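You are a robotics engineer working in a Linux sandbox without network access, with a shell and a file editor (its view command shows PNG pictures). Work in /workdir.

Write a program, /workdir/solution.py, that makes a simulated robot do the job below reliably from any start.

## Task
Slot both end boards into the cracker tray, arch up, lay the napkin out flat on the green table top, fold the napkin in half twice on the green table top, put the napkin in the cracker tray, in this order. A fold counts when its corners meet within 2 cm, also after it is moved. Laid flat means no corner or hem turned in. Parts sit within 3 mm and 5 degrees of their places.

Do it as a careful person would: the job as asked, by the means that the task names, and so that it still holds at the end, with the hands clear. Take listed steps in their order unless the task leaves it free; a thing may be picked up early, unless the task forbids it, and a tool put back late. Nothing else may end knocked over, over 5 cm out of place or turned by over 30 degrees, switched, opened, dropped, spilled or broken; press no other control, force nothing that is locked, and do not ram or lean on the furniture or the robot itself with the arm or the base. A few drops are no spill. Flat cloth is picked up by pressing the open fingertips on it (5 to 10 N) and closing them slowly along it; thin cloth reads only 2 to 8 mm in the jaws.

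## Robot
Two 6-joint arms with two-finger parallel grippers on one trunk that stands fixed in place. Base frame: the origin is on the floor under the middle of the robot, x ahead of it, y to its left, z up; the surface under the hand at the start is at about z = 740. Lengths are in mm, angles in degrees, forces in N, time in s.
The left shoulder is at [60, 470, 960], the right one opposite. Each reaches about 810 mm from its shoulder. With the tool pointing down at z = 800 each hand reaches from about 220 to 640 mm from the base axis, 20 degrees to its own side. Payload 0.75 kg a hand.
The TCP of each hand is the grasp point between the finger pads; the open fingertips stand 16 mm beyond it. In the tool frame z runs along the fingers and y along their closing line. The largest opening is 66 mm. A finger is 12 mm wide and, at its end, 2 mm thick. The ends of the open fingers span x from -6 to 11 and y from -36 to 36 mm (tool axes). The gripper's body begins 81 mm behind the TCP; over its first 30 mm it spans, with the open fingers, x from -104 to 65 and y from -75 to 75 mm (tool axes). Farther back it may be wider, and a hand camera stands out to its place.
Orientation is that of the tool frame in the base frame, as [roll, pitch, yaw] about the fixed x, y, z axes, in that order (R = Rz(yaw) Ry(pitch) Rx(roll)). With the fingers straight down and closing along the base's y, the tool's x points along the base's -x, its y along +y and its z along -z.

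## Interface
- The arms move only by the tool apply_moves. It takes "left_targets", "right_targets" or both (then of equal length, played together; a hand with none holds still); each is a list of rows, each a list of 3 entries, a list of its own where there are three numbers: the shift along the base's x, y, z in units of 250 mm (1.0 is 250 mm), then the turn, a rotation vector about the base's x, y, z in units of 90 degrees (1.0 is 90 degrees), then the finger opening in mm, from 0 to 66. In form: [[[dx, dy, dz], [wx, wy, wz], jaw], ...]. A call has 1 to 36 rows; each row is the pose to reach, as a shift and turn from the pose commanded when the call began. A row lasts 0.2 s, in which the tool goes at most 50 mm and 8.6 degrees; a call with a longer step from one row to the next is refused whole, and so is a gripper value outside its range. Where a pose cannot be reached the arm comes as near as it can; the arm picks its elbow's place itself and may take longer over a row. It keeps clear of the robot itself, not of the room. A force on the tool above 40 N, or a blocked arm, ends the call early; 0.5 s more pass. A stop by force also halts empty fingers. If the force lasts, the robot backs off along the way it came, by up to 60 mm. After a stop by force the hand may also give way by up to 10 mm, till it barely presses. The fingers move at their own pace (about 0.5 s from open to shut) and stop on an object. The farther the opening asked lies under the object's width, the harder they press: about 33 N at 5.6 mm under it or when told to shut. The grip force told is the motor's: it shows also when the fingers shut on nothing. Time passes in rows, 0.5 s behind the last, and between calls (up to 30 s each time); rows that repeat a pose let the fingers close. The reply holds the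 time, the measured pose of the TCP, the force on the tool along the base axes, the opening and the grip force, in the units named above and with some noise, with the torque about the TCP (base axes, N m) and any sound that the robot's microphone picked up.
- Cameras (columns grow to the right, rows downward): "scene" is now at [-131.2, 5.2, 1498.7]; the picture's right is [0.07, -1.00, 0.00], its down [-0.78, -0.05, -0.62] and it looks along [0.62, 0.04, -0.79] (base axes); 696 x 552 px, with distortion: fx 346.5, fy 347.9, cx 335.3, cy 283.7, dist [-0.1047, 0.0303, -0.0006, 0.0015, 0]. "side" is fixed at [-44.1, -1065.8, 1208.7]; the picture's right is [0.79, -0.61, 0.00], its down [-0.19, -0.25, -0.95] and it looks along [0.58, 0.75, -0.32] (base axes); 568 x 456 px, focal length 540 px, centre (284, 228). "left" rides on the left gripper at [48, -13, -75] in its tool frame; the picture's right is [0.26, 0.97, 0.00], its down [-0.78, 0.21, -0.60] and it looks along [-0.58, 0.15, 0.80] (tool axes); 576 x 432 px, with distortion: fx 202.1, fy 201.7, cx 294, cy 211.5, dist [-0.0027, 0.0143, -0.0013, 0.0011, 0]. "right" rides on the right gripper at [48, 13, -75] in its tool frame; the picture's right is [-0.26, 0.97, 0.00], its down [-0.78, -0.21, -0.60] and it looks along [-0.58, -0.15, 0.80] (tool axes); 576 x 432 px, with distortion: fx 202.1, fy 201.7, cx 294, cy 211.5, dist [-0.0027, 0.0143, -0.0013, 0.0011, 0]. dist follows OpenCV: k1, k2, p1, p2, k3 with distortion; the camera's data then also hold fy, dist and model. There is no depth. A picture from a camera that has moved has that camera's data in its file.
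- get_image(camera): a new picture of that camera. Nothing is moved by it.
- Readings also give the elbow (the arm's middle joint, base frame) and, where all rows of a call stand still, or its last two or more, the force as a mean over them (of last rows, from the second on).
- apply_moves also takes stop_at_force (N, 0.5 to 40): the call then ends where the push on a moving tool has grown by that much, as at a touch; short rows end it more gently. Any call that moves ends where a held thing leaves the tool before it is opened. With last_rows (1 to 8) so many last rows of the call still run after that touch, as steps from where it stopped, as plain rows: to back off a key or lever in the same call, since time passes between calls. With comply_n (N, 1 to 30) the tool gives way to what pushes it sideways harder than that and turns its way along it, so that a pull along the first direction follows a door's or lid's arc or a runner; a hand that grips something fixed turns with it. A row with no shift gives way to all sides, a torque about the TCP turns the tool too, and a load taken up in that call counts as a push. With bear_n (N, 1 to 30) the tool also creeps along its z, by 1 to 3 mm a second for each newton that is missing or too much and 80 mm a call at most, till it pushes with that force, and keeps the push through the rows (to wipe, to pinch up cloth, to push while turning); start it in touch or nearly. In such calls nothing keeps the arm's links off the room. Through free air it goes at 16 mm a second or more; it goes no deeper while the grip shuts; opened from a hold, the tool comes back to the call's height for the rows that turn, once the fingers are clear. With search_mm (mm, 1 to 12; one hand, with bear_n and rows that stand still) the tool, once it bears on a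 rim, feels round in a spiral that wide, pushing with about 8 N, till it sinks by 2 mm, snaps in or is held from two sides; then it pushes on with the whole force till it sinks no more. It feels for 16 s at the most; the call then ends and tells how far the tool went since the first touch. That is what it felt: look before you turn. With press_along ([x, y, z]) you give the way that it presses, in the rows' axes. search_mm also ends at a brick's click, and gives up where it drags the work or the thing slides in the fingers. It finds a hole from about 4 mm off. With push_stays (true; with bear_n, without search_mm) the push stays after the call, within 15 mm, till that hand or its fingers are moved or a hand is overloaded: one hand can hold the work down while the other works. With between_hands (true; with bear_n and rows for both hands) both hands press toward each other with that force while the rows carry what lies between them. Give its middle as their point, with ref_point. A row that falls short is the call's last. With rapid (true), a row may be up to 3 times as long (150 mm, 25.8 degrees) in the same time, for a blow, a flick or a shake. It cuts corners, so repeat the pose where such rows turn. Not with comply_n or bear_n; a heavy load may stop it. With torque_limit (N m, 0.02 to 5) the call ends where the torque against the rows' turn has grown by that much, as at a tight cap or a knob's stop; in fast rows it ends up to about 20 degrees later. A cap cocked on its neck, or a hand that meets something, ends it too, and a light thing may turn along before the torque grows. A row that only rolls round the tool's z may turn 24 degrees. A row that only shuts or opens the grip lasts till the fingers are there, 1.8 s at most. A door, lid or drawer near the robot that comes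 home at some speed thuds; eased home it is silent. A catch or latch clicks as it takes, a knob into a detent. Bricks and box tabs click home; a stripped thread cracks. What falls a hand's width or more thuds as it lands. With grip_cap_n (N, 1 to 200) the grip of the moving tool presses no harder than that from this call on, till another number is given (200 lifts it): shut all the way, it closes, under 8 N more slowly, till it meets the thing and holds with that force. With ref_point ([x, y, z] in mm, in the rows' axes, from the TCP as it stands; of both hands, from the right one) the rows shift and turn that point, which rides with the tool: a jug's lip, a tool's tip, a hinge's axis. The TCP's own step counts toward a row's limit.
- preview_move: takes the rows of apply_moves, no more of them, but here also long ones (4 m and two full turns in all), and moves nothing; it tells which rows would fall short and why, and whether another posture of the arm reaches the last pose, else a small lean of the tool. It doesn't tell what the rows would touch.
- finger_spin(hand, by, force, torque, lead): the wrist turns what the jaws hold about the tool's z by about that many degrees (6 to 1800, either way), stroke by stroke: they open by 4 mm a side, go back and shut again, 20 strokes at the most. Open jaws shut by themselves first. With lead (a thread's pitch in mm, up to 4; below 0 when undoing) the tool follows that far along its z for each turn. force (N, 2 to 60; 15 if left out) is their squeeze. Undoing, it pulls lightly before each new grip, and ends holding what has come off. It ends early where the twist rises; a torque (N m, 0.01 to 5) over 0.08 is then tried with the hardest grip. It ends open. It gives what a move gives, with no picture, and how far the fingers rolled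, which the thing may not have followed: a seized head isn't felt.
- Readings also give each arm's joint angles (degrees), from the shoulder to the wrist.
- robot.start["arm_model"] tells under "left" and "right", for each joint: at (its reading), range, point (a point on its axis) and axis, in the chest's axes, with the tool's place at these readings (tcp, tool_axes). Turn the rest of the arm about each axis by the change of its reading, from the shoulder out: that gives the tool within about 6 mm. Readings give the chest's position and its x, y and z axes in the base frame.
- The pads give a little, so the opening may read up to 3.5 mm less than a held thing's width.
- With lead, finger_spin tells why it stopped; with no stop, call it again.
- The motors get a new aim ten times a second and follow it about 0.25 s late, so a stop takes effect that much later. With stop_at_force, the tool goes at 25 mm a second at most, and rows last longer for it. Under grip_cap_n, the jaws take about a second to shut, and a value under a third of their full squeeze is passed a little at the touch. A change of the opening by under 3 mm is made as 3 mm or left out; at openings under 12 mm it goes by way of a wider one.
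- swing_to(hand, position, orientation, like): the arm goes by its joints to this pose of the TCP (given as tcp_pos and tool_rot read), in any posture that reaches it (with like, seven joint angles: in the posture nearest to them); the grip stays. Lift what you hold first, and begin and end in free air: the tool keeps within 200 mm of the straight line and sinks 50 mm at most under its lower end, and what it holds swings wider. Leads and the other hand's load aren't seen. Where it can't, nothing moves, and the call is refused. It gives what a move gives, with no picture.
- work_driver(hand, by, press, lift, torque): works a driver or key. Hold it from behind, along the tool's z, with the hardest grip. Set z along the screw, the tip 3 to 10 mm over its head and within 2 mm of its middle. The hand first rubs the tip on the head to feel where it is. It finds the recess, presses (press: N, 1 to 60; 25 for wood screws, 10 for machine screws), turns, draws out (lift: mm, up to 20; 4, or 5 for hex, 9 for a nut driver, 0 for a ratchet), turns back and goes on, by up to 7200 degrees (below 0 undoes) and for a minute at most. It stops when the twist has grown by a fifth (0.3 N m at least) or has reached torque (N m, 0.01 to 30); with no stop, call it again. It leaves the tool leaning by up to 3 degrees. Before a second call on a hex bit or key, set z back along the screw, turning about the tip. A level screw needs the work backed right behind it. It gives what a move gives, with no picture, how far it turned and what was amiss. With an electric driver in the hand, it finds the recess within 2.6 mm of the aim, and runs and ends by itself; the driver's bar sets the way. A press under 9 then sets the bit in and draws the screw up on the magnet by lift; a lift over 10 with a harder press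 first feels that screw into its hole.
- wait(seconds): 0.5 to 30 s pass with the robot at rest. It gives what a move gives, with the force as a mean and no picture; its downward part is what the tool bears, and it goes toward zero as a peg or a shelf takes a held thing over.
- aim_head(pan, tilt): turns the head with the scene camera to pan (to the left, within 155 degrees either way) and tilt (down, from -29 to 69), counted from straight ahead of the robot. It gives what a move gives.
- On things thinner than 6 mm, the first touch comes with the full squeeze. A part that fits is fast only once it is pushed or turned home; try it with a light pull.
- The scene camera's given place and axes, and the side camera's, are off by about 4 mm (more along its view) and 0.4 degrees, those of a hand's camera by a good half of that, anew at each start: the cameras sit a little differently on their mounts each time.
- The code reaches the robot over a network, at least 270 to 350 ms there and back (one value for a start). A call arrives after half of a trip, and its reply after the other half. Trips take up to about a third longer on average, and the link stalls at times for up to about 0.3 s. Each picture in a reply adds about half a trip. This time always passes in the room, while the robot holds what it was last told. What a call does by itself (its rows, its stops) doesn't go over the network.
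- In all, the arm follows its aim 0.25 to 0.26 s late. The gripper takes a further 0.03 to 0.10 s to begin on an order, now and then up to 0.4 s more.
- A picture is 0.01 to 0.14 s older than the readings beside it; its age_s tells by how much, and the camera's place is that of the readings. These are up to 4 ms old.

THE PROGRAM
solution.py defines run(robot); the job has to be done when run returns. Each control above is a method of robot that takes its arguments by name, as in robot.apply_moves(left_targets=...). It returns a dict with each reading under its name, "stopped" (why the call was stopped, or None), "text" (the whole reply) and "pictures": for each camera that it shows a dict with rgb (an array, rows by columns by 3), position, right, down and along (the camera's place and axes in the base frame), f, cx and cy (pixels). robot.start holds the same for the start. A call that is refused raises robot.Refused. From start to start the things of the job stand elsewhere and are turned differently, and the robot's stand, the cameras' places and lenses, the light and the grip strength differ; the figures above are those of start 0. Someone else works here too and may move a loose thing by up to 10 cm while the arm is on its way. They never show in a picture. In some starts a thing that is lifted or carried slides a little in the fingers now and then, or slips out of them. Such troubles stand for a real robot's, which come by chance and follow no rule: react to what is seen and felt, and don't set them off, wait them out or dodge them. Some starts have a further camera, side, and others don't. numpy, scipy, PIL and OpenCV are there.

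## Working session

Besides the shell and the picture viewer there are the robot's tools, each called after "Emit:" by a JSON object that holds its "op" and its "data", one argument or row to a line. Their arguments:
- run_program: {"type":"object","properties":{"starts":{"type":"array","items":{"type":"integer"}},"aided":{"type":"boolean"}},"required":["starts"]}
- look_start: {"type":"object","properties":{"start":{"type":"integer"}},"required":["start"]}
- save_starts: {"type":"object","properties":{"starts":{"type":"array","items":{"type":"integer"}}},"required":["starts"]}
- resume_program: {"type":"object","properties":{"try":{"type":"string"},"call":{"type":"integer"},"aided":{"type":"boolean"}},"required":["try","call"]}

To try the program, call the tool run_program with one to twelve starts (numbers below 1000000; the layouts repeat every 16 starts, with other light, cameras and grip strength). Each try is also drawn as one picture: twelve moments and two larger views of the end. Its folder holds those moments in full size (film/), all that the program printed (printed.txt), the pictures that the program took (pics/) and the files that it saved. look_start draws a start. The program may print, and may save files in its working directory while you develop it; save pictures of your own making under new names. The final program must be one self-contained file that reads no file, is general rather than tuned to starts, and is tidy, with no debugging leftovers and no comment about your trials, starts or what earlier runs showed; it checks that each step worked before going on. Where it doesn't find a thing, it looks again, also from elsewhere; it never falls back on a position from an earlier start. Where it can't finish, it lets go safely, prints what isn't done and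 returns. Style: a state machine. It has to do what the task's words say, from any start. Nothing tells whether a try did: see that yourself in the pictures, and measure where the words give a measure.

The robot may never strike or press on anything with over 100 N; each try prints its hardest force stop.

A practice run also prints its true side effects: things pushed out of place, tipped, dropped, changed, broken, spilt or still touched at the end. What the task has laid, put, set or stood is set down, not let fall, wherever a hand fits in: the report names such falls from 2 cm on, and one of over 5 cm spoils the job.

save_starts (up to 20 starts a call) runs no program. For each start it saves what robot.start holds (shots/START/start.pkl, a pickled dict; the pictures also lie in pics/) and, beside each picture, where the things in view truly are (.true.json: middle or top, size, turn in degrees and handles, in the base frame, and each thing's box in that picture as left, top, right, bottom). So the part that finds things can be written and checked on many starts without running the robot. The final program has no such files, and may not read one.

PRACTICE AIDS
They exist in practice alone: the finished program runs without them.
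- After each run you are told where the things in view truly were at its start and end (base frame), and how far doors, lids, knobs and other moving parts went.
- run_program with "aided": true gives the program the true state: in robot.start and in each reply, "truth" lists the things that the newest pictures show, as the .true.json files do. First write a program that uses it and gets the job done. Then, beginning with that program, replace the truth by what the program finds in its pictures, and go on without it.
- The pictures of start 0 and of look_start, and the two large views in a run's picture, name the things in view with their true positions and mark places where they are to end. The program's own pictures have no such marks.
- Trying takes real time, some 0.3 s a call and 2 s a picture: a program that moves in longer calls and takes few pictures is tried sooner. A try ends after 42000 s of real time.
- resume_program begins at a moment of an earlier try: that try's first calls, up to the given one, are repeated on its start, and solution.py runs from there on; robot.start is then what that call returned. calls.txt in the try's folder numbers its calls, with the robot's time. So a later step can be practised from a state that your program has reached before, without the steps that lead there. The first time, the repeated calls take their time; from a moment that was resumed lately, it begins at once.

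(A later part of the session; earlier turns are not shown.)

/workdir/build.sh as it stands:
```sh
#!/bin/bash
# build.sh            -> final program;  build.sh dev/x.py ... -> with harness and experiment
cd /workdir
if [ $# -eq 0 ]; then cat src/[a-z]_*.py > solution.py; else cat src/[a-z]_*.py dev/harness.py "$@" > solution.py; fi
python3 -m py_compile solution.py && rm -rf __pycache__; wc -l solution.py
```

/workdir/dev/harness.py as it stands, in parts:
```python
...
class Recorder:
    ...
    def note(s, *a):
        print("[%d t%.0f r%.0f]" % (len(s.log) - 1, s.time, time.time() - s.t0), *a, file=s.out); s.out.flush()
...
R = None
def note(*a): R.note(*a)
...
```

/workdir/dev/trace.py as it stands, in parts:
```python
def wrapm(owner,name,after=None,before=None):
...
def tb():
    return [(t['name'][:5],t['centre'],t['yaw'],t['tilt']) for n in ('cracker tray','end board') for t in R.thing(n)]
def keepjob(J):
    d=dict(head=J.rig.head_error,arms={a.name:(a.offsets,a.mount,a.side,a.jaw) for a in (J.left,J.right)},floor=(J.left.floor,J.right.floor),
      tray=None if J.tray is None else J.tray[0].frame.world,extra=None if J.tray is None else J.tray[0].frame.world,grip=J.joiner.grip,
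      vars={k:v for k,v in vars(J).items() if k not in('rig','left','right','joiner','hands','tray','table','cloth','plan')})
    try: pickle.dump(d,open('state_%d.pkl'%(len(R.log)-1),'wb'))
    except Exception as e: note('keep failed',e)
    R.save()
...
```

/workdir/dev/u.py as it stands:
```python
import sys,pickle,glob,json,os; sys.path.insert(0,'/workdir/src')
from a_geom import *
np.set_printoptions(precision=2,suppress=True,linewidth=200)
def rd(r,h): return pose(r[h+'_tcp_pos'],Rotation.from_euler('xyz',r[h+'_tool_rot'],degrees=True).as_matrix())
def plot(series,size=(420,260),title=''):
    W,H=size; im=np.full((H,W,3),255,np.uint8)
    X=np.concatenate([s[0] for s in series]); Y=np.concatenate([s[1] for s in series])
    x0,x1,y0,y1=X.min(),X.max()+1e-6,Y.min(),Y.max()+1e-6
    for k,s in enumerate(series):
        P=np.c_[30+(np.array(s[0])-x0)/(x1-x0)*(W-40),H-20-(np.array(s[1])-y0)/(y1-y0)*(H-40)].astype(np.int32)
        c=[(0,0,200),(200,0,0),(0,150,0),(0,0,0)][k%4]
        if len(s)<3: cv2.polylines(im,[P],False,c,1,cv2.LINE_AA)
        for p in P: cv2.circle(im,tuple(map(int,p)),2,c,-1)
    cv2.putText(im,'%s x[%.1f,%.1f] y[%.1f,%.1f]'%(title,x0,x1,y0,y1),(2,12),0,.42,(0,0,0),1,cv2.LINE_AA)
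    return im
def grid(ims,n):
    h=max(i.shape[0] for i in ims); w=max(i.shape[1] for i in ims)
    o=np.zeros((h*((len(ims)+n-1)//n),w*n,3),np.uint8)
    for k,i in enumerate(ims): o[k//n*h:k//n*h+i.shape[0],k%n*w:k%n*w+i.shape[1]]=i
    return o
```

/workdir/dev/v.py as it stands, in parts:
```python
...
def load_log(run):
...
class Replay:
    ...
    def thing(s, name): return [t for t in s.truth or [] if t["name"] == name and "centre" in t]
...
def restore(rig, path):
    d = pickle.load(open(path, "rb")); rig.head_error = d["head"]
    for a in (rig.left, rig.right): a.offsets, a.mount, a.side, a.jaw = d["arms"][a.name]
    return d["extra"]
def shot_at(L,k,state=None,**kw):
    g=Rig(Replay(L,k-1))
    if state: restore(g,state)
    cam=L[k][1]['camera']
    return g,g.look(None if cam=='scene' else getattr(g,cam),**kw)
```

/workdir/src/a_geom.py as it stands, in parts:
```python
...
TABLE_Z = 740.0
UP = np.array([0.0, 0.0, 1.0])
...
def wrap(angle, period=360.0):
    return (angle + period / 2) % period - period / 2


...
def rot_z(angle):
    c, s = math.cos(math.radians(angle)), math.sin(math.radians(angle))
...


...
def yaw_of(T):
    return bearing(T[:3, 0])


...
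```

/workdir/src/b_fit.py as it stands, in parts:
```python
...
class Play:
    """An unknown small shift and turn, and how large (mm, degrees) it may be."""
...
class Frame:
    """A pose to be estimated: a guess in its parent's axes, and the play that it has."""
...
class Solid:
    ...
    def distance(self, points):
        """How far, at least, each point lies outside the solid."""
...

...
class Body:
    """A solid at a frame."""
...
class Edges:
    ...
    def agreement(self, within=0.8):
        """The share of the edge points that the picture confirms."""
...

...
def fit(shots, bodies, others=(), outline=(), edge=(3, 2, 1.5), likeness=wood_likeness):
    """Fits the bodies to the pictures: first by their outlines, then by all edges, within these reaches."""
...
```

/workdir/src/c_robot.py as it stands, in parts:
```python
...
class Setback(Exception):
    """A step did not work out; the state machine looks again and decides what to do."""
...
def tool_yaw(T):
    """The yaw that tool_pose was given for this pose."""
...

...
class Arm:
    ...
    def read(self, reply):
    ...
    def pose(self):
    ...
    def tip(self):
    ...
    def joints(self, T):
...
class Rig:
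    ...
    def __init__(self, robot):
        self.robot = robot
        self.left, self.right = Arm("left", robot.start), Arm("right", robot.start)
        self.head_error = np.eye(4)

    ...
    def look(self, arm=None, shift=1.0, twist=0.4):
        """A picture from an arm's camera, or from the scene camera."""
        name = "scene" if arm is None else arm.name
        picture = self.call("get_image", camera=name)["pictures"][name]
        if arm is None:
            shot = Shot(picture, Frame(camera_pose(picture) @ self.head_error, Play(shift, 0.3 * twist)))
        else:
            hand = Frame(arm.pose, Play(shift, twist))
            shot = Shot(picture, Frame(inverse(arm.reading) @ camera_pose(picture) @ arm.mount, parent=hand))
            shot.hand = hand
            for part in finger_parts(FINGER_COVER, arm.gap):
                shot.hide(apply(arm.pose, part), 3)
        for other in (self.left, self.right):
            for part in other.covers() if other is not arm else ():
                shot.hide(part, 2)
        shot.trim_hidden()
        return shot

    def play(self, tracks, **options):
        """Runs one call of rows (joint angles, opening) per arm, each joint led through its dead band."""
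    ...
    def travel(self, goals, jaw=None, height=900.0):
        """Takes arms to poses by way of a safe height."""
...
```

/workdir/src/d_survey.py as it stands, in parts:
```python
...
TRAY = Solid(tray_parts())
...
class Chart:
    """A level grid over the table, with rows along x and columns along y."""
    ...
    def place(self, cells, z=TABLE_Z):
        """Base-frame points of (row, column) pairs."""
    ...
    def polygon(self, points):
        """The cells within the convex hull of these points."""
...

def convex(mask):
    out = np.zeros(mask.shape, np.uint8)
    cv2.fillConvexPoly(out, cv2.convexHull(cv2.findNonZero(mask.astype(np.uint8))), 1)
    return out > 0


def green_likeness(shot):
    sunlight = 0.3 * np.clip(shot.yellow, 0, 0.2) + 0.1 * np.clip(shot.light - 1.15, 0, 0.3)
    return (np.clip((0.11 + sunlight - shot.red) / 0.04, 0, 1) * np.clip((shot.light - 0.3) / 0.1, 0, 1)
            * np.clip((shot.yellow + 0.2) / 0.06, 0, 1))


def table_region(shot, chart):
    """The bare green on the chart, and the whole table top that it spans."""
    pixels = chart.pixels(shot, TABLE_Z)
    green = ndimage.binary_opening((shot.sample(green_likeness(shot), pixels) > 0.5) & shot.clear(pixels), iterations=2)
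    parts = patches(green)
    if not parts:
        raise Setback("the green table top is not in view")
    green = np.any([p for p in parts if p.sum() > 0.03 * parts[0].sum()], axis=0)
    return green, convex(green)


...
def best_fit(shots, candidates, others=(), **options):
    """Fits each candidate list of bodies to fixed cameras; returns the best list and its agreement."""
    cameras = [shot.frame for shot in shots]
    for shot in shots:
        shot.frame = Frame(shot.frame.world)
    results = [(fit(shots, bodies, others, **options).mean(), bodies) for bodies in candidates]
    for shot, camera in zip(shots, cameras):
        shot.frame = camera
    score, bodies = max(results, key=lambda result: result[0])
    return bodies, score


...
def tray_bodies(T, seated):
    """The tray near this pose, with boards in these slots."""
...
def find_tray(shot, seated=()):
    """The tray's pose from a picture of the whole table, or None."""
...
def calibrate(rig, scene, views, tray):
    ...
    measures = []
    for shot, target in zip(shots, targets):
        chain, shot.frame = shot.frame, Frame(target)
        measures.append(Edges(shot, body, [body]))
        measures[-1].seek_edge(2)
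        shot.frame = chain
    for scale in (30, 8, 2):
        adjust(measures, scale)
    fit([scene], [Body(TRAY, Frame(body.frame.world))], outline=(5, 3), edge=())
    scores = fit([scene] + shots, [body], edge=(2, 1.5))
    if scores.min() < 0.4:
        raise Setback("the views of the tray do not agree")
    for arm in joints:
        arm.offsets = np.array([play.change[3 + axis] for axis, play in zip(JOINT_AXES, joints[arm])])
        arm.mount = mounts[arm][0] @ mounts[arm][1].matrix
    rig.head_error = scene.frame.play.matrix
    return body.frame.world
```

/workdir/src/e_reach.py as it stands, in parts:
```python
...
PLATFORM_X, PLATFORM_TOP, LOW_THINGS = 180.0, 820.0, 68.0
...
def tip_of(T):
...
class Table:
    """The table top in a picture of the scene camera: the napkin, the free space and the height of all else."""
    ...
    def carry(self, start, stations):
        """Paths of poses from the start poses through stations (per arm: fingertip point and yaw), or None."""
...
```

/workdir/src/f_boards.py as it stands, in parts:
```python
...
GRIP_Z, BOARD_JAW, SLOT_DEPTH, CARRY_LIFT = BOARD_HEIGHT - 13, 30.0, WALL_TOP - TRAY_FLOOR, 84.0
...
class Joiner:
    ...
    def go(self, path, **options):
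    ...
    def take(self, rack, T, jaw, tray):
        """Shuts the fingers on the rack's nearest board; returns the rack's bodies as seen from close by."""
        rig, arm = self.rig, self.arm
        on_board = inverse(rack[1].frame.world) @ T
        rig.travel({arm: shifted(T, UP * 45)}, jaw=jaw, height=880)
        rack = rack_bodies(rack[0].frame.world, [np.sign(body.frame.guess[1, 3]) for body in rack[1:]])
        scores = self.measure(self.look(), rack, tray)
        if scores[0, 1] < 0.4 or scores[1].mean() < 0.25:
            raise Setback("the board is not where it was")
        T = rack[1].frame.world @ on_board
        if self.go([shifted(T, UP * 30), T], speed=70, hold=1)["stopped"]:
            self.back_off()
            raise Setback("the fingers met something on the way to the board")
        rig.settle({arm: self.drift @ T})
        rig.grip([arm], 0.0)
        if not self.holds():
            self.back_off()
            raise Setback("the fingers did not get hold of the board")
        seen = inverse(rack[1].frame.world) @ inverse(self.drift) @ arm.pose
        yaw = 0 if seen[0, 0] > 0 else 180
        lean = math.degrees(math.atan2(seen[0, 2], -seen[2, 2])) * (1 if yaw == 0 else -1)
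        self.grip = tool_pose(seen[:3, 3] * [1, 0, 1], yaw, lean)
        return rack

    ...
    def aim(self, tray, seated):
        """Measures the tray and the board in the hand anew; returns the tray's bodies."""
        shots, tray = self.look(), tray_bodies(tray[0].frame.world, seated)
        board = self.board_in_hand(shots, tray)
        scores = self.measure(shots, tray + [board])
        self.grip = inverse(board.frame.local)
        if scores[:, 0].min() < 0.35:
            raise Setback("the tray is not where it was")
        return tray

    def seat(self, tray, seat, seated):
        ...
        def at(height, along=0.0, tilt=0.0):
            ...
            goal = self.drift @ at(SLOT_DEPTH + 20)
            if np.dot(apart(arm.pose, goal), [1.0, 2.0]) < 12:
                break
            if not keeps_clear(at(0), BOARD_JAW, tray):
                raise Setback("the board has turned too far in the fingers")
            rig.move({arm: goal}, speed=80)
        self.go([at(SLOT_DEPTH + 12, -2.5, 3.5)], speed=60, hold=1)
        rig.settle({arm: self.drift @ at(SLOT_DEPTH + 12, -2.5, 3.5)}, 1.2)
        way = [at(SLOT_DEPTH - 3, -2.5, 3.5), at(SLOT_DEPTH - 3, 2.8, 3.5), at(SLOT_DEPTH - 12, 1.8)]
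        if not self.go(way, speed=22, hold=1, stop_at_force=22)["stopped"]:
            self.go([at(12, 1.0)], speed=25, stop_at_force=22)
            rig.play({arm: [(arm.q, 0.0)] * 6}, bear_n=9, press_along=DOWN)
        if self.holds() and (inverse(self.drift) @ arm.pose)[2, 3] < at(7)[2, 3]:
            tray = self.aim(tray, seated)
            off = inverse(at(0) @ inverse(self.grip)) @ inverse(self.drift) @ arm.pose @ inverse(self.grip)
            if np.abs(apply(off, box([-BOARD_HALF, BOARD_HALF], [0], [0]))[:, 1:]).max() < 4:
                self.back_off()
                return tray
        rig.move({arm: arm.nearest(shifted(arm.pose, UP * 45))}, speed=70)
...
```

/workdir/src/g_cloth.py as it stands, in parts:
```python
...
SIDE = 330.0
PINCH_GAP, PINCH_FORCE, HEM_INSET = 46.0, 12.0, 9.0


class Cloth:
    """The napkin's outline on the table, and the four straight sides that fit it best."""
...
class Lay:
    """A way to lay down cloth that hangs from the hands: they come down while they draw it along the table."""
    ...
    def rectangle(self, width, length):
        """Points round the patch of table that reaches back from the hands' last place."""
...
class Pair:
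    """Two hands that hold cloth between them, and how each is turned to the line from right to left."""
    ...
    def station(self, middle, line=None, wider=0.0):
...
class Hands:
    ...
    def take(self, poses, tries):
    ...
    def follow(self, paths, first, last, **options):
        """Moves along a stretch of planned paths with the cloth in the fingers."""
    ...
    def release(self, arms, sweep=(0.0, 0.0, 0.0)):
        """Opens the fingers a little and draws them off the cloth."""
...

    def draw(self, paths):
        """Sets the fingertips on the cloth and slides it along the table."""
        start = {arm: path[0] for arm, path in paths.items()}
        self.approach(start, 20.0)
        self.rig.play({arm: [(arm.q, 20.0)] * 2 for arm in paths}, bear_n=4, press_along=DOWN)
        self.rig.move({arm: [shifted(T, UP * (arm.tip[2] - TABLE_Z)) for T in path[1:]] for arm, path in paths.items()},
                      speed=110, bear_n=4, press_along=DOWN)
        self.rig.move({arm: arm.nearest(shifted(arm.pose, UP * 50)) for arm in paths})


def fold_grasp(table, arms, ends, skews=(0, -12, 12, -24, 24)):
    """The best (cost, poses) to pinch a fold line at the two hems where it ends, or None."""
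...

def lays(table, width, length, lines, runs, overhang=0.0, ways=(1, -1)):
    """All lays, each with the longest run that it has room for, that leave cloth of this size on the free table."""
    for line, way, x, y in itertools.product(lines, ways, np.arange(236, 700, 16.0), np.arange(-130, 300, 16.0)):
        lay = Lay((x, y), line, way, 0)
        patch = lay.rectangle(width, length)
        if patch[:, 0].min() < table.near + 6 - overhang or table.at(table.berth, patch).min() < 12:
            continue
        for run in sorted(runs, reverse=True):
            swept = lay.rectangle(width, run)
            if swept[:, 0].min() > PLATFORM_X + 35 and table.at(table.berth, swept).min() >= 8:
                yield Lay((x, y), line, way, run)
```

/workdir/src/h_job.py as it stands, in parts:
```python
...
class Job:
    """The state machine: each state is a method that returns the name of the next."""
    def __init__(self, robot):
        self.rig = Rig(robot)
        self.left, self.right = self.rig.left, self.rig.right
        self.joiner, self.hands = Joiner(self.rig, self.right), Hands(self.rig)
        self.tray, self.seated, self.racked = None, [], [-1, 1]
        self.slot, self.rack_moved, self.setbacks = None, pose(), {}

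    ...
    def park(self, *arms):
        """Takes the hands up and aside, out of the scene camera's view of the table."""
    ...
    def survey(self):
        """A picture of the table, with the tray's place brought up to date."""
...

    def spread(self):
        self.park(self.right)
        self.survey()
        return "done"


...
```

View /workdir/v/c.png

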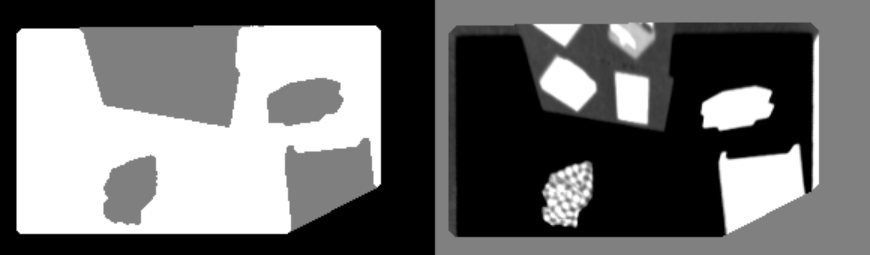

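```bash
cd /workdir && python3 - <<'E'
p='src/d_survey.py'; s=open(p).read()
a=s.index('def convex('); b=s.index('def green_likeness')
s=s[:a]+s[b:]
s=s.replace('''    green = np.any([p for p in parts if p.sum() > 0.03 * parts[0].sum()], axis=0)
    return green, convex(green)''','''    green = np.any([p for p in parts if p.sum() > 0.03 * parts[0].sum()], axis=0)
    corners = cv2.boxPoints(cv2.minAreaRect(np.argwhere(green).astype(np.float32)))
    return green, chart.polygon(chart.place(corners))''')
s=s.replace('''    """Fits each candidate list of bodies to fixed cameras; returns the best list and its agreement."""
    cameras = [shot.frame for shot in shots]
    for shot in shots:
        shot.frame = Frame(shot.frame.world)
    results = [(fit(shots, bodies, others, **options).mean(), bodies) for bodies in candidates]
''','''    """Fits each candidate list of bodies, leaving the cameras as they were; returns the best list and its agreement."""
    cameras, results = [shot.frame for shot in shots], []
    for bodies in candidates:
        for shot, camera in zip(shots, cameras):
            shot.frame = Frame(camera.world, camera.play and Play(camera.play.spread[:3], camera.play.spread[3:]))
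        results.append((fit(shots, bodies, others, **options).mean(), bodies))
''')
open(p,'w').write(s)
p='src/c_robot.py'; s=open(p).read()
s=s.replace("self.head_error = np.eye(4)","self.head_error, self.head_doubt = np.eye(4), (5.0, 0.4)").replace("Play(shift, 0.3 * twist)","Play(*self.head_doubt)")
open(p,'w').write(s)
p='src/d_survey.py'; s=open(p).read()
s=s.replace("rig.head_error = scene.frame.play.matrix","rig.head_error, rig.head_doubt = scene.frame.play.matrix, (1.0, 0.12)")
s=s.replace("    fit([scene], [Body(TRAY, Frame(body.frame.world))], outline=(5, 3), edge=())","    fit([scene], [Body(TRAY, Frame(body.frame.world))], outline=(5, 3), edge=())")
open(p,'w').write(s)
p='src/f_boards.py'; s=open(p).read()
s=s.replace("if scores[:, 0].min() < 0.35:","if scores[:, 0].max() < 0.5:")
s=s.replace('''        if scores[0, 1] < 0.4 or scores[1].mean() < 0.25:''','''        if scores[:, 1].mean() < 0.45:''')
open(p,'w').write(s)
for p in ('dev/harness.py','dev/v.py'):
    s=open(p).read(); s=s.replace('rig.head_error = d["head"]','rig.head_error = d["head"]; rig.head_doubt=(1.0,0.12)'); open(p,'w').write(s)
E
cd dev; cat > t28.py <<'E'
from v import *
for d in sorted(glob.glob('/workdir/runs/018*')):
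    L=load_log(d); g,sh=shot_at(L,3); T=find_tray(sh); tr=[t for t in L[3][2]['truth'] if t['name']=='cracker tray'][0]
    print(d[-2:],T[:2,3]-tr['centre'][:2],round(wrap(yaw_of(T)-tr['yaw'],180),1),[round(best_fit([sh],[tray_bodies(T@pose(rotation=rot_z(q)),())],outline=(10,6,3),edge=(2,1.5))[1],2) for q in (0,90)],table_region(sh,Chart(cell=5.))[1].sum()*25e-6)
E
python3 t28.py; sed -n '/seat_board/,$p' ../runs/018_start18/dev.txt | cut -c1-300 | sed -n 3,9p; grep -h "travel err" ../runs/018_start2[089]/dev.txt | sed 's/array//g; s/np.float64//g' | cut -c1-110| tail -24
```

```text
16 [0.76 0.33] -0.4 [np.float64(0.87), np.float64(0.5)] 0.8748
17 [0.44 1.89] -0.6 [np.float64(0.92), np.float64(0.46)] 0.84845
18 [2.11 2.36] 0.3 [np.float64(0.88), np.float64(0.44)] 0.8712000000000001
20 [-3.99  1.65] 0.7 [np.float64(0.7), np.float64(0.44)] 0.806625
21 [-2.25  2.69] -0.0 [np.float64(0.68), np.float64(0.4)] 0.867325
22 [-6.69  0.66] -0.3 [np.float64(0.76), np.float64(0.42)] 0.8444250000000001
24 [1.75 3.78] 0.4 [np.float64(0.81), np.float64(0.48)] 0.8133750000000001
26 [-1.93  1.73] 0.3 [np.float64(0.84), np.float64(0.38)] 0.8254
28 [3.54 0.71] -0.6 [np.float64(0.77), np.float64(0.44)] 0.8389500000000001
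29 [ 0.07 -3.75] -0.6 [np.float64(0.73), np.float64(0.39)] 0.8006500000000001
30 [3.57 2.94] -0.1 [np.float64(0.81), np.float64(0.38)] 0.8460000000000001
31 [-1.77  4.23] 0.2 [np.float64(0.93), np.float64(0.45)] 0.817625
[29 t61 r176] watch [[67.0, 91.0], [89.0, 91.0]] drift [-0.2 -0.1 -0.3] [-0.4  0.1 -0.3]
[29 t61 r176]    fit [([422.3, -339.0, 740.0], 176.8), ([416.9, -456.4, 801.7], -3.2)] [array([ 0.4, -0.1, -0.2, -0.1,  0.2, -0. ])] true [('crack', [420.0, -344.0, 761.0], 176.0, 0), ('end b', [410.0, -460.0, 832.0], -4.0, 1), ('end b', [673.0, -332.0, 775.0], -120.0, 0)]
[30 t64 r181] go err [ 0.4 -0.7 -1.1] [0.  0.3 0.1] F [ 5.5  0.4 -2.8] gap 9.2
[33 t69 r197] go err [-1.5  0.3  2.4] [-0.3  0.2 -0. ] F [-7.1 -0.6  3. ] gap 9.2
[34 t71 r202] go err [0.9 0.1 2. ] [-0.   0.1  0.1] F [-8.1 -0.6 11.2] gap 9.2
[36 t74 r214] SETBACK in seat the board did not go into its slot
[36 t74 r214] SETBACK in seat_board the board did not go into its slot
[62 t120 r341] travel err (([-1.5,  3.3, -1. ]), (0.7))
[1 t3 r7] travel err (([-1.5,  1.1, -0.8]), (0.7)) (([-1.9,  1.5, -2.5]), (0.1))
[4 t10 r24] travel err (([ 3.1, -0.1,  0.9]), (0.3)) (([ 2.1,  1.5, -0.1]), (0.2))
[7 t15 r39] travel err (([-1.2,  0.3,  0.6]), (0.8))
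[9 t20 r52] travel err (([ 0.6, -3.7, -0.6]), (0.8)) (([-0.2, -3.4,  2. ]), (0.6))
[12 t27 r73] travel err (([ 0.1,  2.9, -0.7]), (0.8)) (([-0.8,  2. , -1.4]), (0.4))
[15 t34 r92] travel err (([-1.2, -1.4, -0.8]), (0.4)) (([-1.1, -0.7,  1. ]), (0.4))
[18 t43 r119] travel err (([0.4, 0.6, 0.8]), (0.3))
[27 t58 r154] travel err (([-0.3,  1. ,  0.3]), (0.5))
[40 t79 r213] travel err (([-3.1, -0. , -0.3]), (0.5))
[42 t87 r231] travel err (([2.4, 0.8, 1.6]), (0.5))
[49 t97 r257] travel err (([ 1.2, -0.8, -1.8]), (0.5))
[62 t118 r310] travel err (([-3. ,  0.9, -0.9]), (0.5))
[1 t3 r7] travel err (([-1. , -0.1, -0.7]), (0.5)) (([-2.2,  0.5, -1.4]), (0.4))
[4 t11 r28] travel err (([ 2.2,  0.3, -0.2]), (0.4)) (([ 2.8,  0.4, -0.6]), (0.5))
[7 t16 r47] travel err (([-0.9, -0.3,  1.3]), (0.9))
[9 t21 r60] travel err (([ 1.1, -0.8, -1.2]), (0.8)) (([-2. , -0.4,  1.1]), (0.4))
[12 t28 r81] travel err (([-0.1,  0.2, -0.5]), (0.3)) (([ 0.1,  1.4, -0.1]), (0.3))
[15 t35 r100] travel err (([-1.3,  0.1, -0.9]), (0.2)) (([-0.7,  1. ,  0.2]), (0.6))
[18 t45 r126] travel err (([0.1, 1.1, 3.1]), (0.3))
[27 t59 r167] travel err (([0.4, 0.7, 0.6]), (0.3))
[39 t75 r224] travel err (([-1.5,  0.4, -5.1]), (0.7))
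[43 t79 r238] travel err (([-0. ,  0.1,  0.2]), (0.2))
[55 t95 r288] travel err (([-1.5,  0.2, -2.7]), (0.3))
```

```bash
cd /workdir/dev; python3 - <<'E'
from v import *
L=load_log('018_start18')
for k in range(30,44):
    n,a,r,_=L[k]
    if n=='apply_moves': print(k,len(a['right_targets']),{x:y for x,y in a.items() if 'targ' not in x},r['right_tcp_pos'],r['right_force'],[(t['centre'],t['yaw'],t['tilt']) for t in r['truth'] if 'centre' in t and t['name'] in('end board','cracker tray')][:2])
E
```

```text
30 2 {} [410.8, -457.8, 839.5] [5.5, 0.4, -2.8] [([420.0, -344.0, 761.0], 176.0, 0), ([410.0, -459.0, 824.0], -4.0, 4)]
31 1 {} [411.1, -456.8, 840.1] [3.9, 0.2, -2.2] [([420.0, -344.0, 761.0], 176.0, 0), ([410.0, -458.0, 824.0], -4.0, 4)]
32 1 {} [410.3, -456.7, 841.1] [5.1, 0.1, -2.1] [([420.0, -344.0, 761.0], 176.0, 0), ([410.0, -458.0, 825.0], -4.0, 4)]
33 10 {'stop_at_force': 22} [407.5, -456.5, 819.4] [-7.1, -0.6, 3.0] [([417.0, -345.0, 761.0], 176.0, 0), ([406.0, -458.0, 804.0], -3.0, 4)]
34 3 {'stop_at_force': 22} [410.7, -456.8, 809.1] [-8.1, -0.6, 11.2] [([417.0, -345.0, 761.0], 176.0, 0), ([410.0, -458.0, 794.0], -3.0, 9)]
35 6 {'bear_n': 9, 'press_along': [0.0, 0.0, -1.0]} [410.8, -456.8, 809.1] [-6.7, -0.8, 8.7] [([417.0, -345.0, 761.0], 176.0, 0), ([410.0, -458.0, 794.0], -3.0, 9)]
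36 4 {} [409.6, -455.6, 850.2] [-0.6, -0.5, -3.9] [([417.0, -344.0, 761.0], 175.0, 0), ([408.0, -457.0, 836.0], -3.0, 9)]
38 7 {} [405.9, -458.0, 849.7] [0.9, 0.1, 0.4] [([417.0, -344.0, 761.0], 175.0, 0), ([405.0, -459.0, 835.0], -4.0, 9)]
41 2 {} [409.2, -455.6, 847.9] [-5.6, 0.5, 0.0] [([417.0, -344.0, 761.0], 175.0, 0), ([406.0, -457.0, 833.0], -5.0, 1)]
```

```bash
cd /workdir && python3 - <<'E'
p='src/f_boards.py'; s=open(p).read()
s=s.replace("at(SLOT_DEPTH - 3, 2.8, 3.5), at(SLOT_DEPTH - 12, 1.8)]","at(SLOT_DEPTH - 3, 1.8, 3.5), at(SLOT_DEPTH - 12, 1.5)]").replace("at(12, 1.0)","at(12, 1.5)")
open(p,'w').write(s)
p='src/g_cloth.py'; s=open(p).read()
a=s.index('def lays(')
s=s[:a]+'''def lays(table, width, length, lines, runs, overhang=0.0, ways=(1, -1)):
    """All lays, each with the longest run that it has room for, that leave cloth of this size on the free table."""
    for line, way in itertools.product(lines, ways):
        ends = np.stack(np.meshgrid(np.arange(236, 700, 12.0), np.arange(-130, 300, 12.0), [0.0]), axis=-1).reshape(-1, 1, 3)
        shape = Lay((0, 0), line, way, 0)
        patch = ends + shape.rectangle(width, length)
        free = (patch[..., 0].min(axis=1) > table.near + 6 - overhang) & (table.at(table.berth, patch).min(axis=1) >= 12)
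        longest = np.zeros(len(ends))
        for run in sorted(runs):
            swept = ends + shape.rectangle(width, run)
            free &= (swept[..., 0].min(axis=1) > PLATFORM_X + 35) & (table.at(table.berth, swept).min(axis=1) >= 8)
            longest[free] = run
        yield from (Lay(end[0], line, way, run) for end, run in zip(ends, longest) if run)


def plan_carry(table, pair, lay, length, last):
    """Paths that lift held cloth of this length, take it to the lay's start and lay it down; or None."""
    course = lay.course(length, last)
    top = np.array([pair.middle[0], pair.middle[1], course[0][2]])
    swing = wrap(lay.line - pair.line)
    stations = [pair.station(pair.middle + UP * 30), pair.station(top), pair.station((top + course[0]) / 2, pair.line + swing / 2)]
    return table.carry(pair.poses, stations + [pair.station(place, lay.line) for place in course])


def first_plans(table, pair, ranked, length, last, outlook, tries=10, enough=0.6):
    """The best (cost, lay, paths) of the first few (cost, lay) that are unlike each other; outlook adds a cost."""
    plans, tried = [], []
    for cost, lay in sorted(ranked, key=lambda item: item[0]):
        if len(tried) >= 6 * tries or len(plans) and (len(tried) >= tries or min(plans, key=lambda p: p[0])[0] < cost + enough):
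            break
        if any(np.linalg.norm(lay.end - other.end) + 100 * np.linalg.norm(lay.travel - other.travel) < 22 for other in tried):
            continue
        tried.append(lay)
        ahead = outlook(lay)
        paths = plan_carry(table, pair, lay, length, last) if ahead < np.inf else None
        if paths:
            plans.append((cost + ahead, lay, paths))
    return min(plans, key=lambda plan: plan[0], default=None)


def plan_fold(table, arms, corners, second):
    """(grasp poses, lay, paths) that halve cloth with these corners across its longer sides, or across either."""
    middles = (corners + np.roll(corners, -1, axis=0)) / 2
    choices = sorted((middles[[0, 2]], middles[[1, 3]]), key=lambda ends: np.linalg.norm(ends[0] - ends[1]))
    grasps = [grasp for grasp in (fold_grasp(table, arms, ends) for ends in choices[:1 if second else 2]) if grasp]

    def second_fold(lay):
        grasp = fold_grasp(table, arms, np.array([lay.end + 8 * lay.travel, lay.end - HANG * lay.travel]), (0,))
        return np.inf if grasp is None else 0.4 * grasp[0]

    for _, poses in sorted(grasps, key=lambda grasp: grasp[0]):
        pair = Pair(poses)
        lines = pair.line + (np.arange(-45, 46, 15) if second else np.arange(-90, 91, 10))
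        goal = np.array([400, 20, TABLE_Z] if second else [430, 75, TABLE_Z])
        ranked = [((np.linalg.norm(lay.end - 70 * lay.travel - goal) / 60) ** 2 + (290 - lay.run) / 50
                   + (wrap(lay.line - pair.line) / 50) ** 2 + (0 if second else (wrap(lay.line - 90) / 30) ** 2), lay)
                  for lay in lays(table, pair.span + 20, HANG + 8, lines, (210, 235, 260, 290))]
        plan = first_plans(table, pair, ranked, HANG, 6, (lambda lay: 0.0) if second else second_fold)
        if plan:
            return poses, plan[1], plan[2]
    raise Setback("there is no way to fold the napkin where it lies")
'''
s=s.replace("PINCH_GAP, PINCH_FORCE, HEM_INSET = 46.0, 12.0, 9.0","PINCH_GAP, PINCH_FORCE, HEM_INSET = 46.0, 12.0, 9.0\nHANG = SIDE / 2 - 18")
open(p,'w').write(s)
E
cd dev; cat > t29.py <<'E'
from v import *
import time
L=load_log('013_start9'); k=max(i for i,e in enumerate(L[:80]) if e[0]=='get_image' and e[1]['camera']=='scene'); print(k,[ (i,e[0]) for i,e in enumerate(L)][72:82])
g,sh=shot_at(L,k,'/workdir/runs/006_start9/state_16.pkl'); T=find_tray(sh); tb=Table(sh,T); c=Cloth(tb.chart,tb.cloth); print(c.corners,c.lengths,c.blunt,c.ragged)
for second in (0,1):
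    t=time.time(); poses,lay,paths=plan_fold(tb,(g.left,g.right),c.corners if not second else lay.end+np.array([[8,165],[8,-165],[-147,-165],[-147,165]])@np.array([lay.travel,lay.across]),second)
    print(time.time()-t,lay.end,lay.line,lay.travel,lay.run)
    for a in paths:
        for T in [poses[a]]+paths[a]: print('  ',a.name,tip_of(T).round(),round(tool_yaw(T)),T[:3,2],a.joints(T).round())
E
python3 t29.py
```

```text
25 []
[[287.37 -70.6  740.  ]
 [616.75 -19.47 740.  ]
 [569.2  308.36 740.  ]
 [250.61 268.75 740.  ]] [333.33 331.26 321.04 341.34] [11.05 13.83  3.94  4.94] [ 8.96 11.98  4.43  3.81]
3.0962324142456055 [356.  62. 740.] 97.20110973175605 [-0.99 -0.13  0.  ] 290.0
   left [411. 280. 740.] 97 [ 0. -0. -1.] [-30.  31. 109.   1.  38.  53.]
   left [411. 280. 770.] 97 [ 0. -0. -1.] [-30.  27. 108.   1.  42.  53.]
   left [411. 280. 911.] 97 [ 0. -0. -1.] [-30.  12. 100.   1.  66.  53.]
   left [517. 268. 911.] 97 [ 0. -0. -1.] [-25.  31.  70.   1.  77.  58.]
   left [624. 256. 911.] 97 [ 0.13 -0.05 -0.99] [-22.  53.  30.   1.  86.  61.]
   left [599. 253. 885.] 97 [ 0.13 -0.05 -0.99] [-23.  45.  51.   1.  74.  60.]
   left [515. 242. 818.] 97 [ 0. -0. -1.] [-28.  39.  75.   1.  64.  55.]
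   left [431. 232. 754.] 97 [ 0. -0. -1.] [-34.  35.  97.   1.  46.  49.]
   left [336. 220. 746.] 97 [ 0. -0. -1.] [-43.  27. 115.   1.  36.  39.]
   right [451. -36. 740.] -83 [-0.03  0.26 -0.97] [ 41.  56.  60.  22.  56. -63.]
   right [451. -36. 770.] -83 [ 0.02  0.14 -0.99] [ 43.  55.  55.  13.  64. -55.]
   right [451. -36. 911.] -83 [ 0.02  0.14 -0.99] [ 43.  48.  41.  13.  85. -53.]
   right [557. -48. 911.] -83 [ 0.31  0.26 -0.91] [ 38.  49.  41.   8.  66. -58.]
   right [664. -60. 911.] -83 [ 0.61  0.42 -0.67] [ 32.  52.  45.   7.  35. -64.]
   right [639. -63. 885.] -83 [ 0.53  0.37 -0.77] [ 32.  52.  46.   7.  42. -64.]
   right [555. -73. 818.] -83 [ 0.22  0.17 -0.96] [ 36.  56.  44.   8.  64. -60.]
   right [471. -84. 754.] -83 [ 0.1   0.1  -0.99] [ 41.  50.  67.   8.  55. -56.]
   right [376. -96. 746.] -83 [-0.  0. -1.] [ 47.  43.  82.   8.  54. -49.]
0.8099956512451172 [404. -46. 740.] 7.201109731756048 [ 0.13 -0.99  0.  ] 290.0
   left [493.  79. 740.] -173 [ 0.26  0.03 -0.97] [-47.  55.  61.  16.  54. -62.]
   left [493.  79. 770.] -173 [ 0.24  0.13 -0.96] [-48.  56.  52.  18.  66. -61.]
   left [493.  79. 911.] -173 [ 0.24  0.13 -0.96] [-48.  50.  38.  17.  86. -55.]
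   left [464. 165. 911.] -173 [ 0.  0. -1.] [-37.  33.  67.   1.  78. -45.]
   left [436. 250. 911.] -173 [-0.02 -0.14 -0.99] [-27.  17.  93.  -7.  66. -31.]
   left [439. 225. 885.] -173 [-0.25 -0.13 -0.96] [-27.  30.  79. -12.  79. -31.]
   left [449. 142. 818.] -173 [-0.13 -0.05 -0.99] [-38.  42.  69.  -6.  71. -43.]
   left [460.  58. 754.] -173 [-0.06 -0.13 -0.99] [-43.  57.  53.  -7.  66. -48.]
   left [472. -37. 746.] -173 [ 0.26 -0.32 -0.91] [-51.  60.  52.   1.  42. -59.]
   right [357.  62. 740.] -173 [ 0.5   0.06 -0.87] [ 66.  58.  59. -26.  53.  79.]
   right [357.  62. 770.] -173 [ 0.48  0.23 -0.85] [ 65.  49.  72. -27.  39.  82.]
   right [357.  62. 911.] -173 [ 0.48  0.23 -0.85] [ 65.  37.  66. -18.  55.  69.]
   right [328. 148. 911.] -173 [ 0.55  0.34 -0.77] [ 71.  50.  46. -24.  57.  76.]
   right [300. 233. 911.] -173 [ 0.27  0.78 -0.56] [68. 52. 51.  9. 21. 61.]
   right [303. 208. 885.] -173 [ 0.25  0.7  -0.67] [67. 51. 53.  8. 28. 60.]
   right [313. 124. 818.] -173 [ 0.45  0.28 -0.85] [ 70.  52.  56. -20.  50.  78.]
   right [324.  41. 754.] -173 [ 0.47  0.25 -0.85] [ 67.  45.  84. -33.  33.  92.]
   right [336. -55. 746.] -173 [ 0.6   0.23 -0.77] [ 65.  37. 109. -76.  28. 133.]
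```

```bash
cd /workdir && python3 - <<'E'
p='src/g_cloth.py'; s=open(p).read()
s=s.replace('''    def draw(self, paths):''','''    def lay(self, lay, paths):
        """Lifts the cloth, lays it down along the planned paths and lets go."""
        self.follow(paths, 0, 2, speed=120)
        self.follow(paths, 2, 4, speed=140, hold=2)
        self.follow(paths, 4, None, speed=100)
        self.release(list(paths), 14 * lay.travel)

    def draw(self, paths):''')
open(p,'w').write(s)
p='src/h_job.py'; s=open(p).read()
s=s.replace('''    def spread(self):''','''    def view_napkin(self):
        self.park(self.left, self.right)
        self.table = Table(self.survey(), self.tray[0].frame.world)
        if self.table.cloth is None:
            raise Setback("the napkin is not to be seen")
        self.cloth = Cloth(self.table.chart, self.table.cloth)

    def fold(self):
        """Pinches the napkin's middle line at both ends, lifts it and lays the doubled cloth down."""
        self.view_napkin()
        poses, lay, paths = plan_fold(self.table, (self.left, self.right), self.cloth.corners, self.folds == 1)
        self.hands.take(poses, 3)
        self.hands.lay(lay, paths)
        self.folds += 1
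        return "fold" if self.folds < 2 else "stow"

    def spread(self):''').replace("        self.slot, self.rack_moved,","        self.table, self.cloth, self.folds = None, None, 0\n        self.slot, self.rack_moved,")
open(p,'w').write(s)
E
cat >> dev/trace.py <<'E'
def nap():
    n=R.thing('napkin')
    return (n[0]['own_corners'],'top',n[0]['top_z'],'open',n[0]['lies_open']) if n else ('unseen',)
def naps():
    n=R.thing('napkin')
    if not n: return 'unseen'
    C=np.array(n[0]['own_corners']); D=spatial.distance.pdist(C)
    return ' '.join('(%d,%d,%d)'%(c[0],c[1],c[2]-740) for c in C)+' top %d open %.2f d %s'%(n[0]['top_z']-740,n[0]['lies_open'],np.sort(D).round().astype(int))
def st(arms): return ' '.join('%s tip %s F %s gap %.1f fl %.1f'%(a.name[0],a.tip.round(),a.force.round(),a.gap,a.floor) for a in arms)
def view_after(r,J):
    c=J.cloth; note('VIEW',naps()); note('   cloth',c.corners[:,:2].round().astype(int).tolist(),'len',c.lengths.round(),'blunt',c.blunt.round(),'rag',c.ragged.round(),'area %.2f'%(c.area/SIDE**2))
wrapm(Job,'view_napkin',view_after)
wrapm(Hands,'pinch',lambda r,H,poses,*a:note('pinch',st(poses),naps()))
wrapm(Hands,'follow',lambda r,H,paths,*a,**k:note('follow',st(paths),naps()))
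wrapm(Hands,'release',lambda r,H,arms,*a,**k:note('released',naps()))
wrapm(Hands,'draw',lambda r,H,paths,*a,**k:note('drawn',naps()))
wrapm(Hands,'lay',before=lambda H,lay,paths,*a,**k:note('lay',lay.end[:2],'line %d travel %s run %d'%(lay.line,lay.travel[:2],lay.run)))
E
cat > dev/e13.py <<'E'
def experiment(R):
    J=Job(R); restore(J.rig,'/workdir/runs/006_start9/state_16.pkl'); J.left.side*=0; J.right.side*=0; J.left.jaw=J.right.jaw=24
    J.fold(); J.fold(); J.view_napkin(); keepjob(J)
E
./build.sh dev/common.py dev/trace.py dev/e13.py
```

```text
1740 solution.py
```

Emit:
{"op": "resume_program", "data": {
  "try": "013_start9",
  "call": 78,
  "aided": true
}}

```text
start 9: the program ran to its end; ended at 206 s after 11 calls; force stops 0; side effects: party napkin is still touched; picture: runs/019_start9/film.png
truly, at the start (base frame, mm): cracker tray middle [362.0, -301.0, 761.0], turned -89.0 degrees; end board middle [583.0, -216.0, 775.0], turned -77.0 degrees; end board middle [626.0, -206.0, 775.0], turned -77.0 degrees; napkin middle [403.0, 327.0, 756.0], its own corners [[345.0, 357.0, 740.0], [303.0, 263.0, 741.0], [500.0, 318.0, 741.0], [441.0, 462.0, 741.0]], 33% lying open; green table top top [545.0, 40.0, 740.0], turned -90.0 degrees; cracker tray top [362.0, -301.0, 748.0], turned -89.0 degrees; pineapple pulp bundle middle [315.0, -740.0, 763.0], turned -90.0 degrees; small saucer middle [315.0, -740.0, 748.0], turned -90.0 degrees; wooden piston middle [350.0, -635.0, 763.0], turned -90.0 degrees; juice glass middle [295.0, -855.0, 765.0], turned -90.0 degrees; perforated sleeve middle [485.0, -665.0, 775.0], turned -90.0 degrees; juice pan middle [469.0, -815.0, 753.0], turned -90.0 degrees; press frame middle [422.0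, -1040.0, 858.0], turned -90.0 degrees
truly, at the end (base frame, mm): cracker tray middle [362.0, -301.0, 761.0], turned -89.0 degrees; end board middle [583.0, -216.0, 775.0], turned -77.0 degrees; end board middle [626.0, -206.0, 775.0], turned -77.0 degrees; napkin middle [436.0, 128.0, 747.0], its own corners [[286.0, -53.0, 741.0], [286.0, 277.0, 746.0], [555.0, 316.0, 755.0], [609.0, -13.0, 748.0]], 90% lying open; green table top top [545.0, 40.0, 740.0], turned -90.0 degrees; cracker tray top [362.0, -301.0, 748.0], turned -89.0 degrees; board rack middle [605.0, -211.0, 749.0], turned -77.0 degrees; leaflet middle [786.0, 54.0, 873.0], turned -87.0 degrees
", line 1682, in g
    try: r=f(*a,**k)
           ~^^^^^^^^
  File "solution.py", line 1543, in fold
    self.hands.lay(lay, paths)
    ~~~~~~~~~~~~~~^^^^^^^^^^^^
  File "solution.py", line 1682, in g
    try: r=f(*a,**k)
           ~^^^^^^^^
  File "solution.py", line 1337, in lay
    self.follow(paths, 0, 2, speed=120)
    ~~~~~~~~~~~^^^^^^^^^^^^^^^^^^^^^^^^
  File "solution.py", line 1682, in g
    try: r=f(*a,**k)
           ~^^^^^^^^
  File "solution.py", line 1325, in follow
    raise Setback("the napkin slipped from the fingers")
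<run_path>.Setback: the napkin slipped from the fingers

calls 11 sim 205 real 232
```

```bash
cd /workdir; cut -c1-250 runs/019_start9/dev.txt | head -14; cd dev; python3 - <<'E'
from v import *
L=load_log('019_start9')
for k in range(3,len(L)):
    n,a,r,dt=L[k]
    if n=='apply_moves': print(k,round(dt),[(h,len(a[h+'_targets']),a[h+'_targets'][-1][2],r[h+'_tcp_pos'],r[h+'_finger_gap']) for h in ('left','right') if h+'_targets' in a],r['stopped'])
print(L[-1][2]['text'][-700:])
E
```

```text
[0 t168 r0] ===== fold
[1 t174 r12] travel err (array([2.8, 1. , 7.9]), np.float64(1.0)) (array([3.7, 0.6, 8.2]), np.float64(0.9))
[2 t174 r15] survey [ 360.5 -302.5] 91.6 [('crack', [362.0, -301.0, 761.0], -89.0, 0), ('end b', [583.0, -216.0, 775.0], -77.0, 0), ('end b', [626.0, -206.0, 775.0], -77.0, 0)]
[2 t174 r15] VIEW (267,-60,1) (268,267,2) (592,288,15) (597,-42,7) top 16 open 0.97 d [325 327 330 331 451 476]
[2 t174 r15]    cloth [[258, -69], [606, -51], [593, 291], [253, 272]] len [348. 343. 340. 341.] blunt [ 9. 12.  3. 13.] rag [ 6.  3. 12.  6.] area 1.08
[3 t184 r36] travel err (array([ 2.9, -0.9,  1.8]), np.float64(0.3)) (array([-4.1,  1.7,  0.4]), np.float64(0.7))
[6 t192 r101] pinch l tip [429. 267. 740.] F [-4.  2. 13.] gap 2.4 fl -0.8 r tip [433. -43. 745.] F [-3. -2. 14.] gap 0.0 fl 3.5 (290,-66,1) (289,266,14) (577,299,14) (608,-33,7) top 17 open 0.91 d [290 320 332 334 437 465]
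[8 t196 r133] pinch r tip [432. -41. 744.] F [-2. -1. 15.] gap 0.0 fl 3.2 (289,-66,1) (289,266,14) (578,296,15) (601,-37,8) top 17 open 0.91 d [291 313 332 334 435 463]
[10 t203 r216] pinch r tip [432. -41. 744.] F [-2. -1. 13.] gap 4.8 fl 3.3 (287,-65,1) (289,266,14) (579,294,15) (599,-39,8) top 17 open 0.91 d [291 313 331 334 435 463]
[10 t203 r216] lay [356.  62.] line 101 travel [-1.  -0.2] run 290
[11 t205 r232]   stopped: stopped in row 4 (right hand): the held thing left the tool; the commanded pose is now the measured one
[11 t205 r232] SETBACK in follow the napkin slipped from the fingers
[11 t205 r232] SETBACK in lay the napkin slipped from the fingers
[11 t205 r232] SETBACK in fold the napkin slipped from the fingers
3 18 [('left', 23, 46.0, [431.2, 263.3, 804.0], 46.2), ('right', 23, 46.0, [433.6, -48.6, 805.4], 46.2)] None
4 3 [('left', 2, 46.0, [428.0, 264.7, 769.0], 46.2), ('right', 2, 46.0, [440.6, -53.0, 772.2], 46.2)] None
5 5 [('left', 1, 46.0, [428.6, 263.5, 759.8], 46.2), ('right', 1, 46.0, [440.7, -50.3, 764.7], 46.2)] None
6 57 [('left', 4, 0.0, [433.1, 258.8, 757.3], 2.4), ('right', 4, 0.0, [440.1, -43.3, 764.5], 0.0)] None
7 12 [('right', 1, 54.0, [444.9, -46.2, 765.2], 53.0)] None
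8 20 [('right', 4, 0.0, [438.9, -41.6, 764.2], 0.0)] None
9 15 [('right', 1, 54.0, [444.4, -46.6, 765.1], 53.4)] None
10 67 [('right', 4, 0.0, [439.2, -41.6, 764.3], 4.8)] None
11 16 [('left', 8, 0.0, [421.2, 270.7, 802.3], 2.4), ('right', 8, 0.0, [437.0, -57.9, 801.4], 0.0)] stopped in row 4 (right hand): the held thing left the tool; the commanded pose is now the measured one
1.5, 47.0, -58.6]
left_elbow: [221.9, 379.1, 1203.0]
right_tcp_pos: [437.0, -57.9, 801.4]
right_tool_rot: [173.6, 3.7, -92.5]
right_force: [-3.1, -3.0, -0.7]
right_ft_torque: [0.04, -0.05, 0.03]
right_finger_gap: 0.0
right_grasp_force: 17.5
right_joint angles: [45.0, 53.9, 0.0, 53.5, 7.5, 74.5, -44.9]
right_elbow: [256.0, -274.0, 1088.9]
left joints allow a turn about the tool's z of: [110.0, -230.0]
right joints allow a turn about the tool's z of: [220.0, -130.0]
chest position: [-0.1, -0.0, 959.9]
chest axes: [[1.0, 0.0, 0.0], [0.0, 1.0, 0.0], [0.0, 0.0, 1.0]]
head pan, tilt: [0.1, 52.1]
stopped in row 4 (right hand): the held thing left the tool; the commanded pose is now the measured one
```

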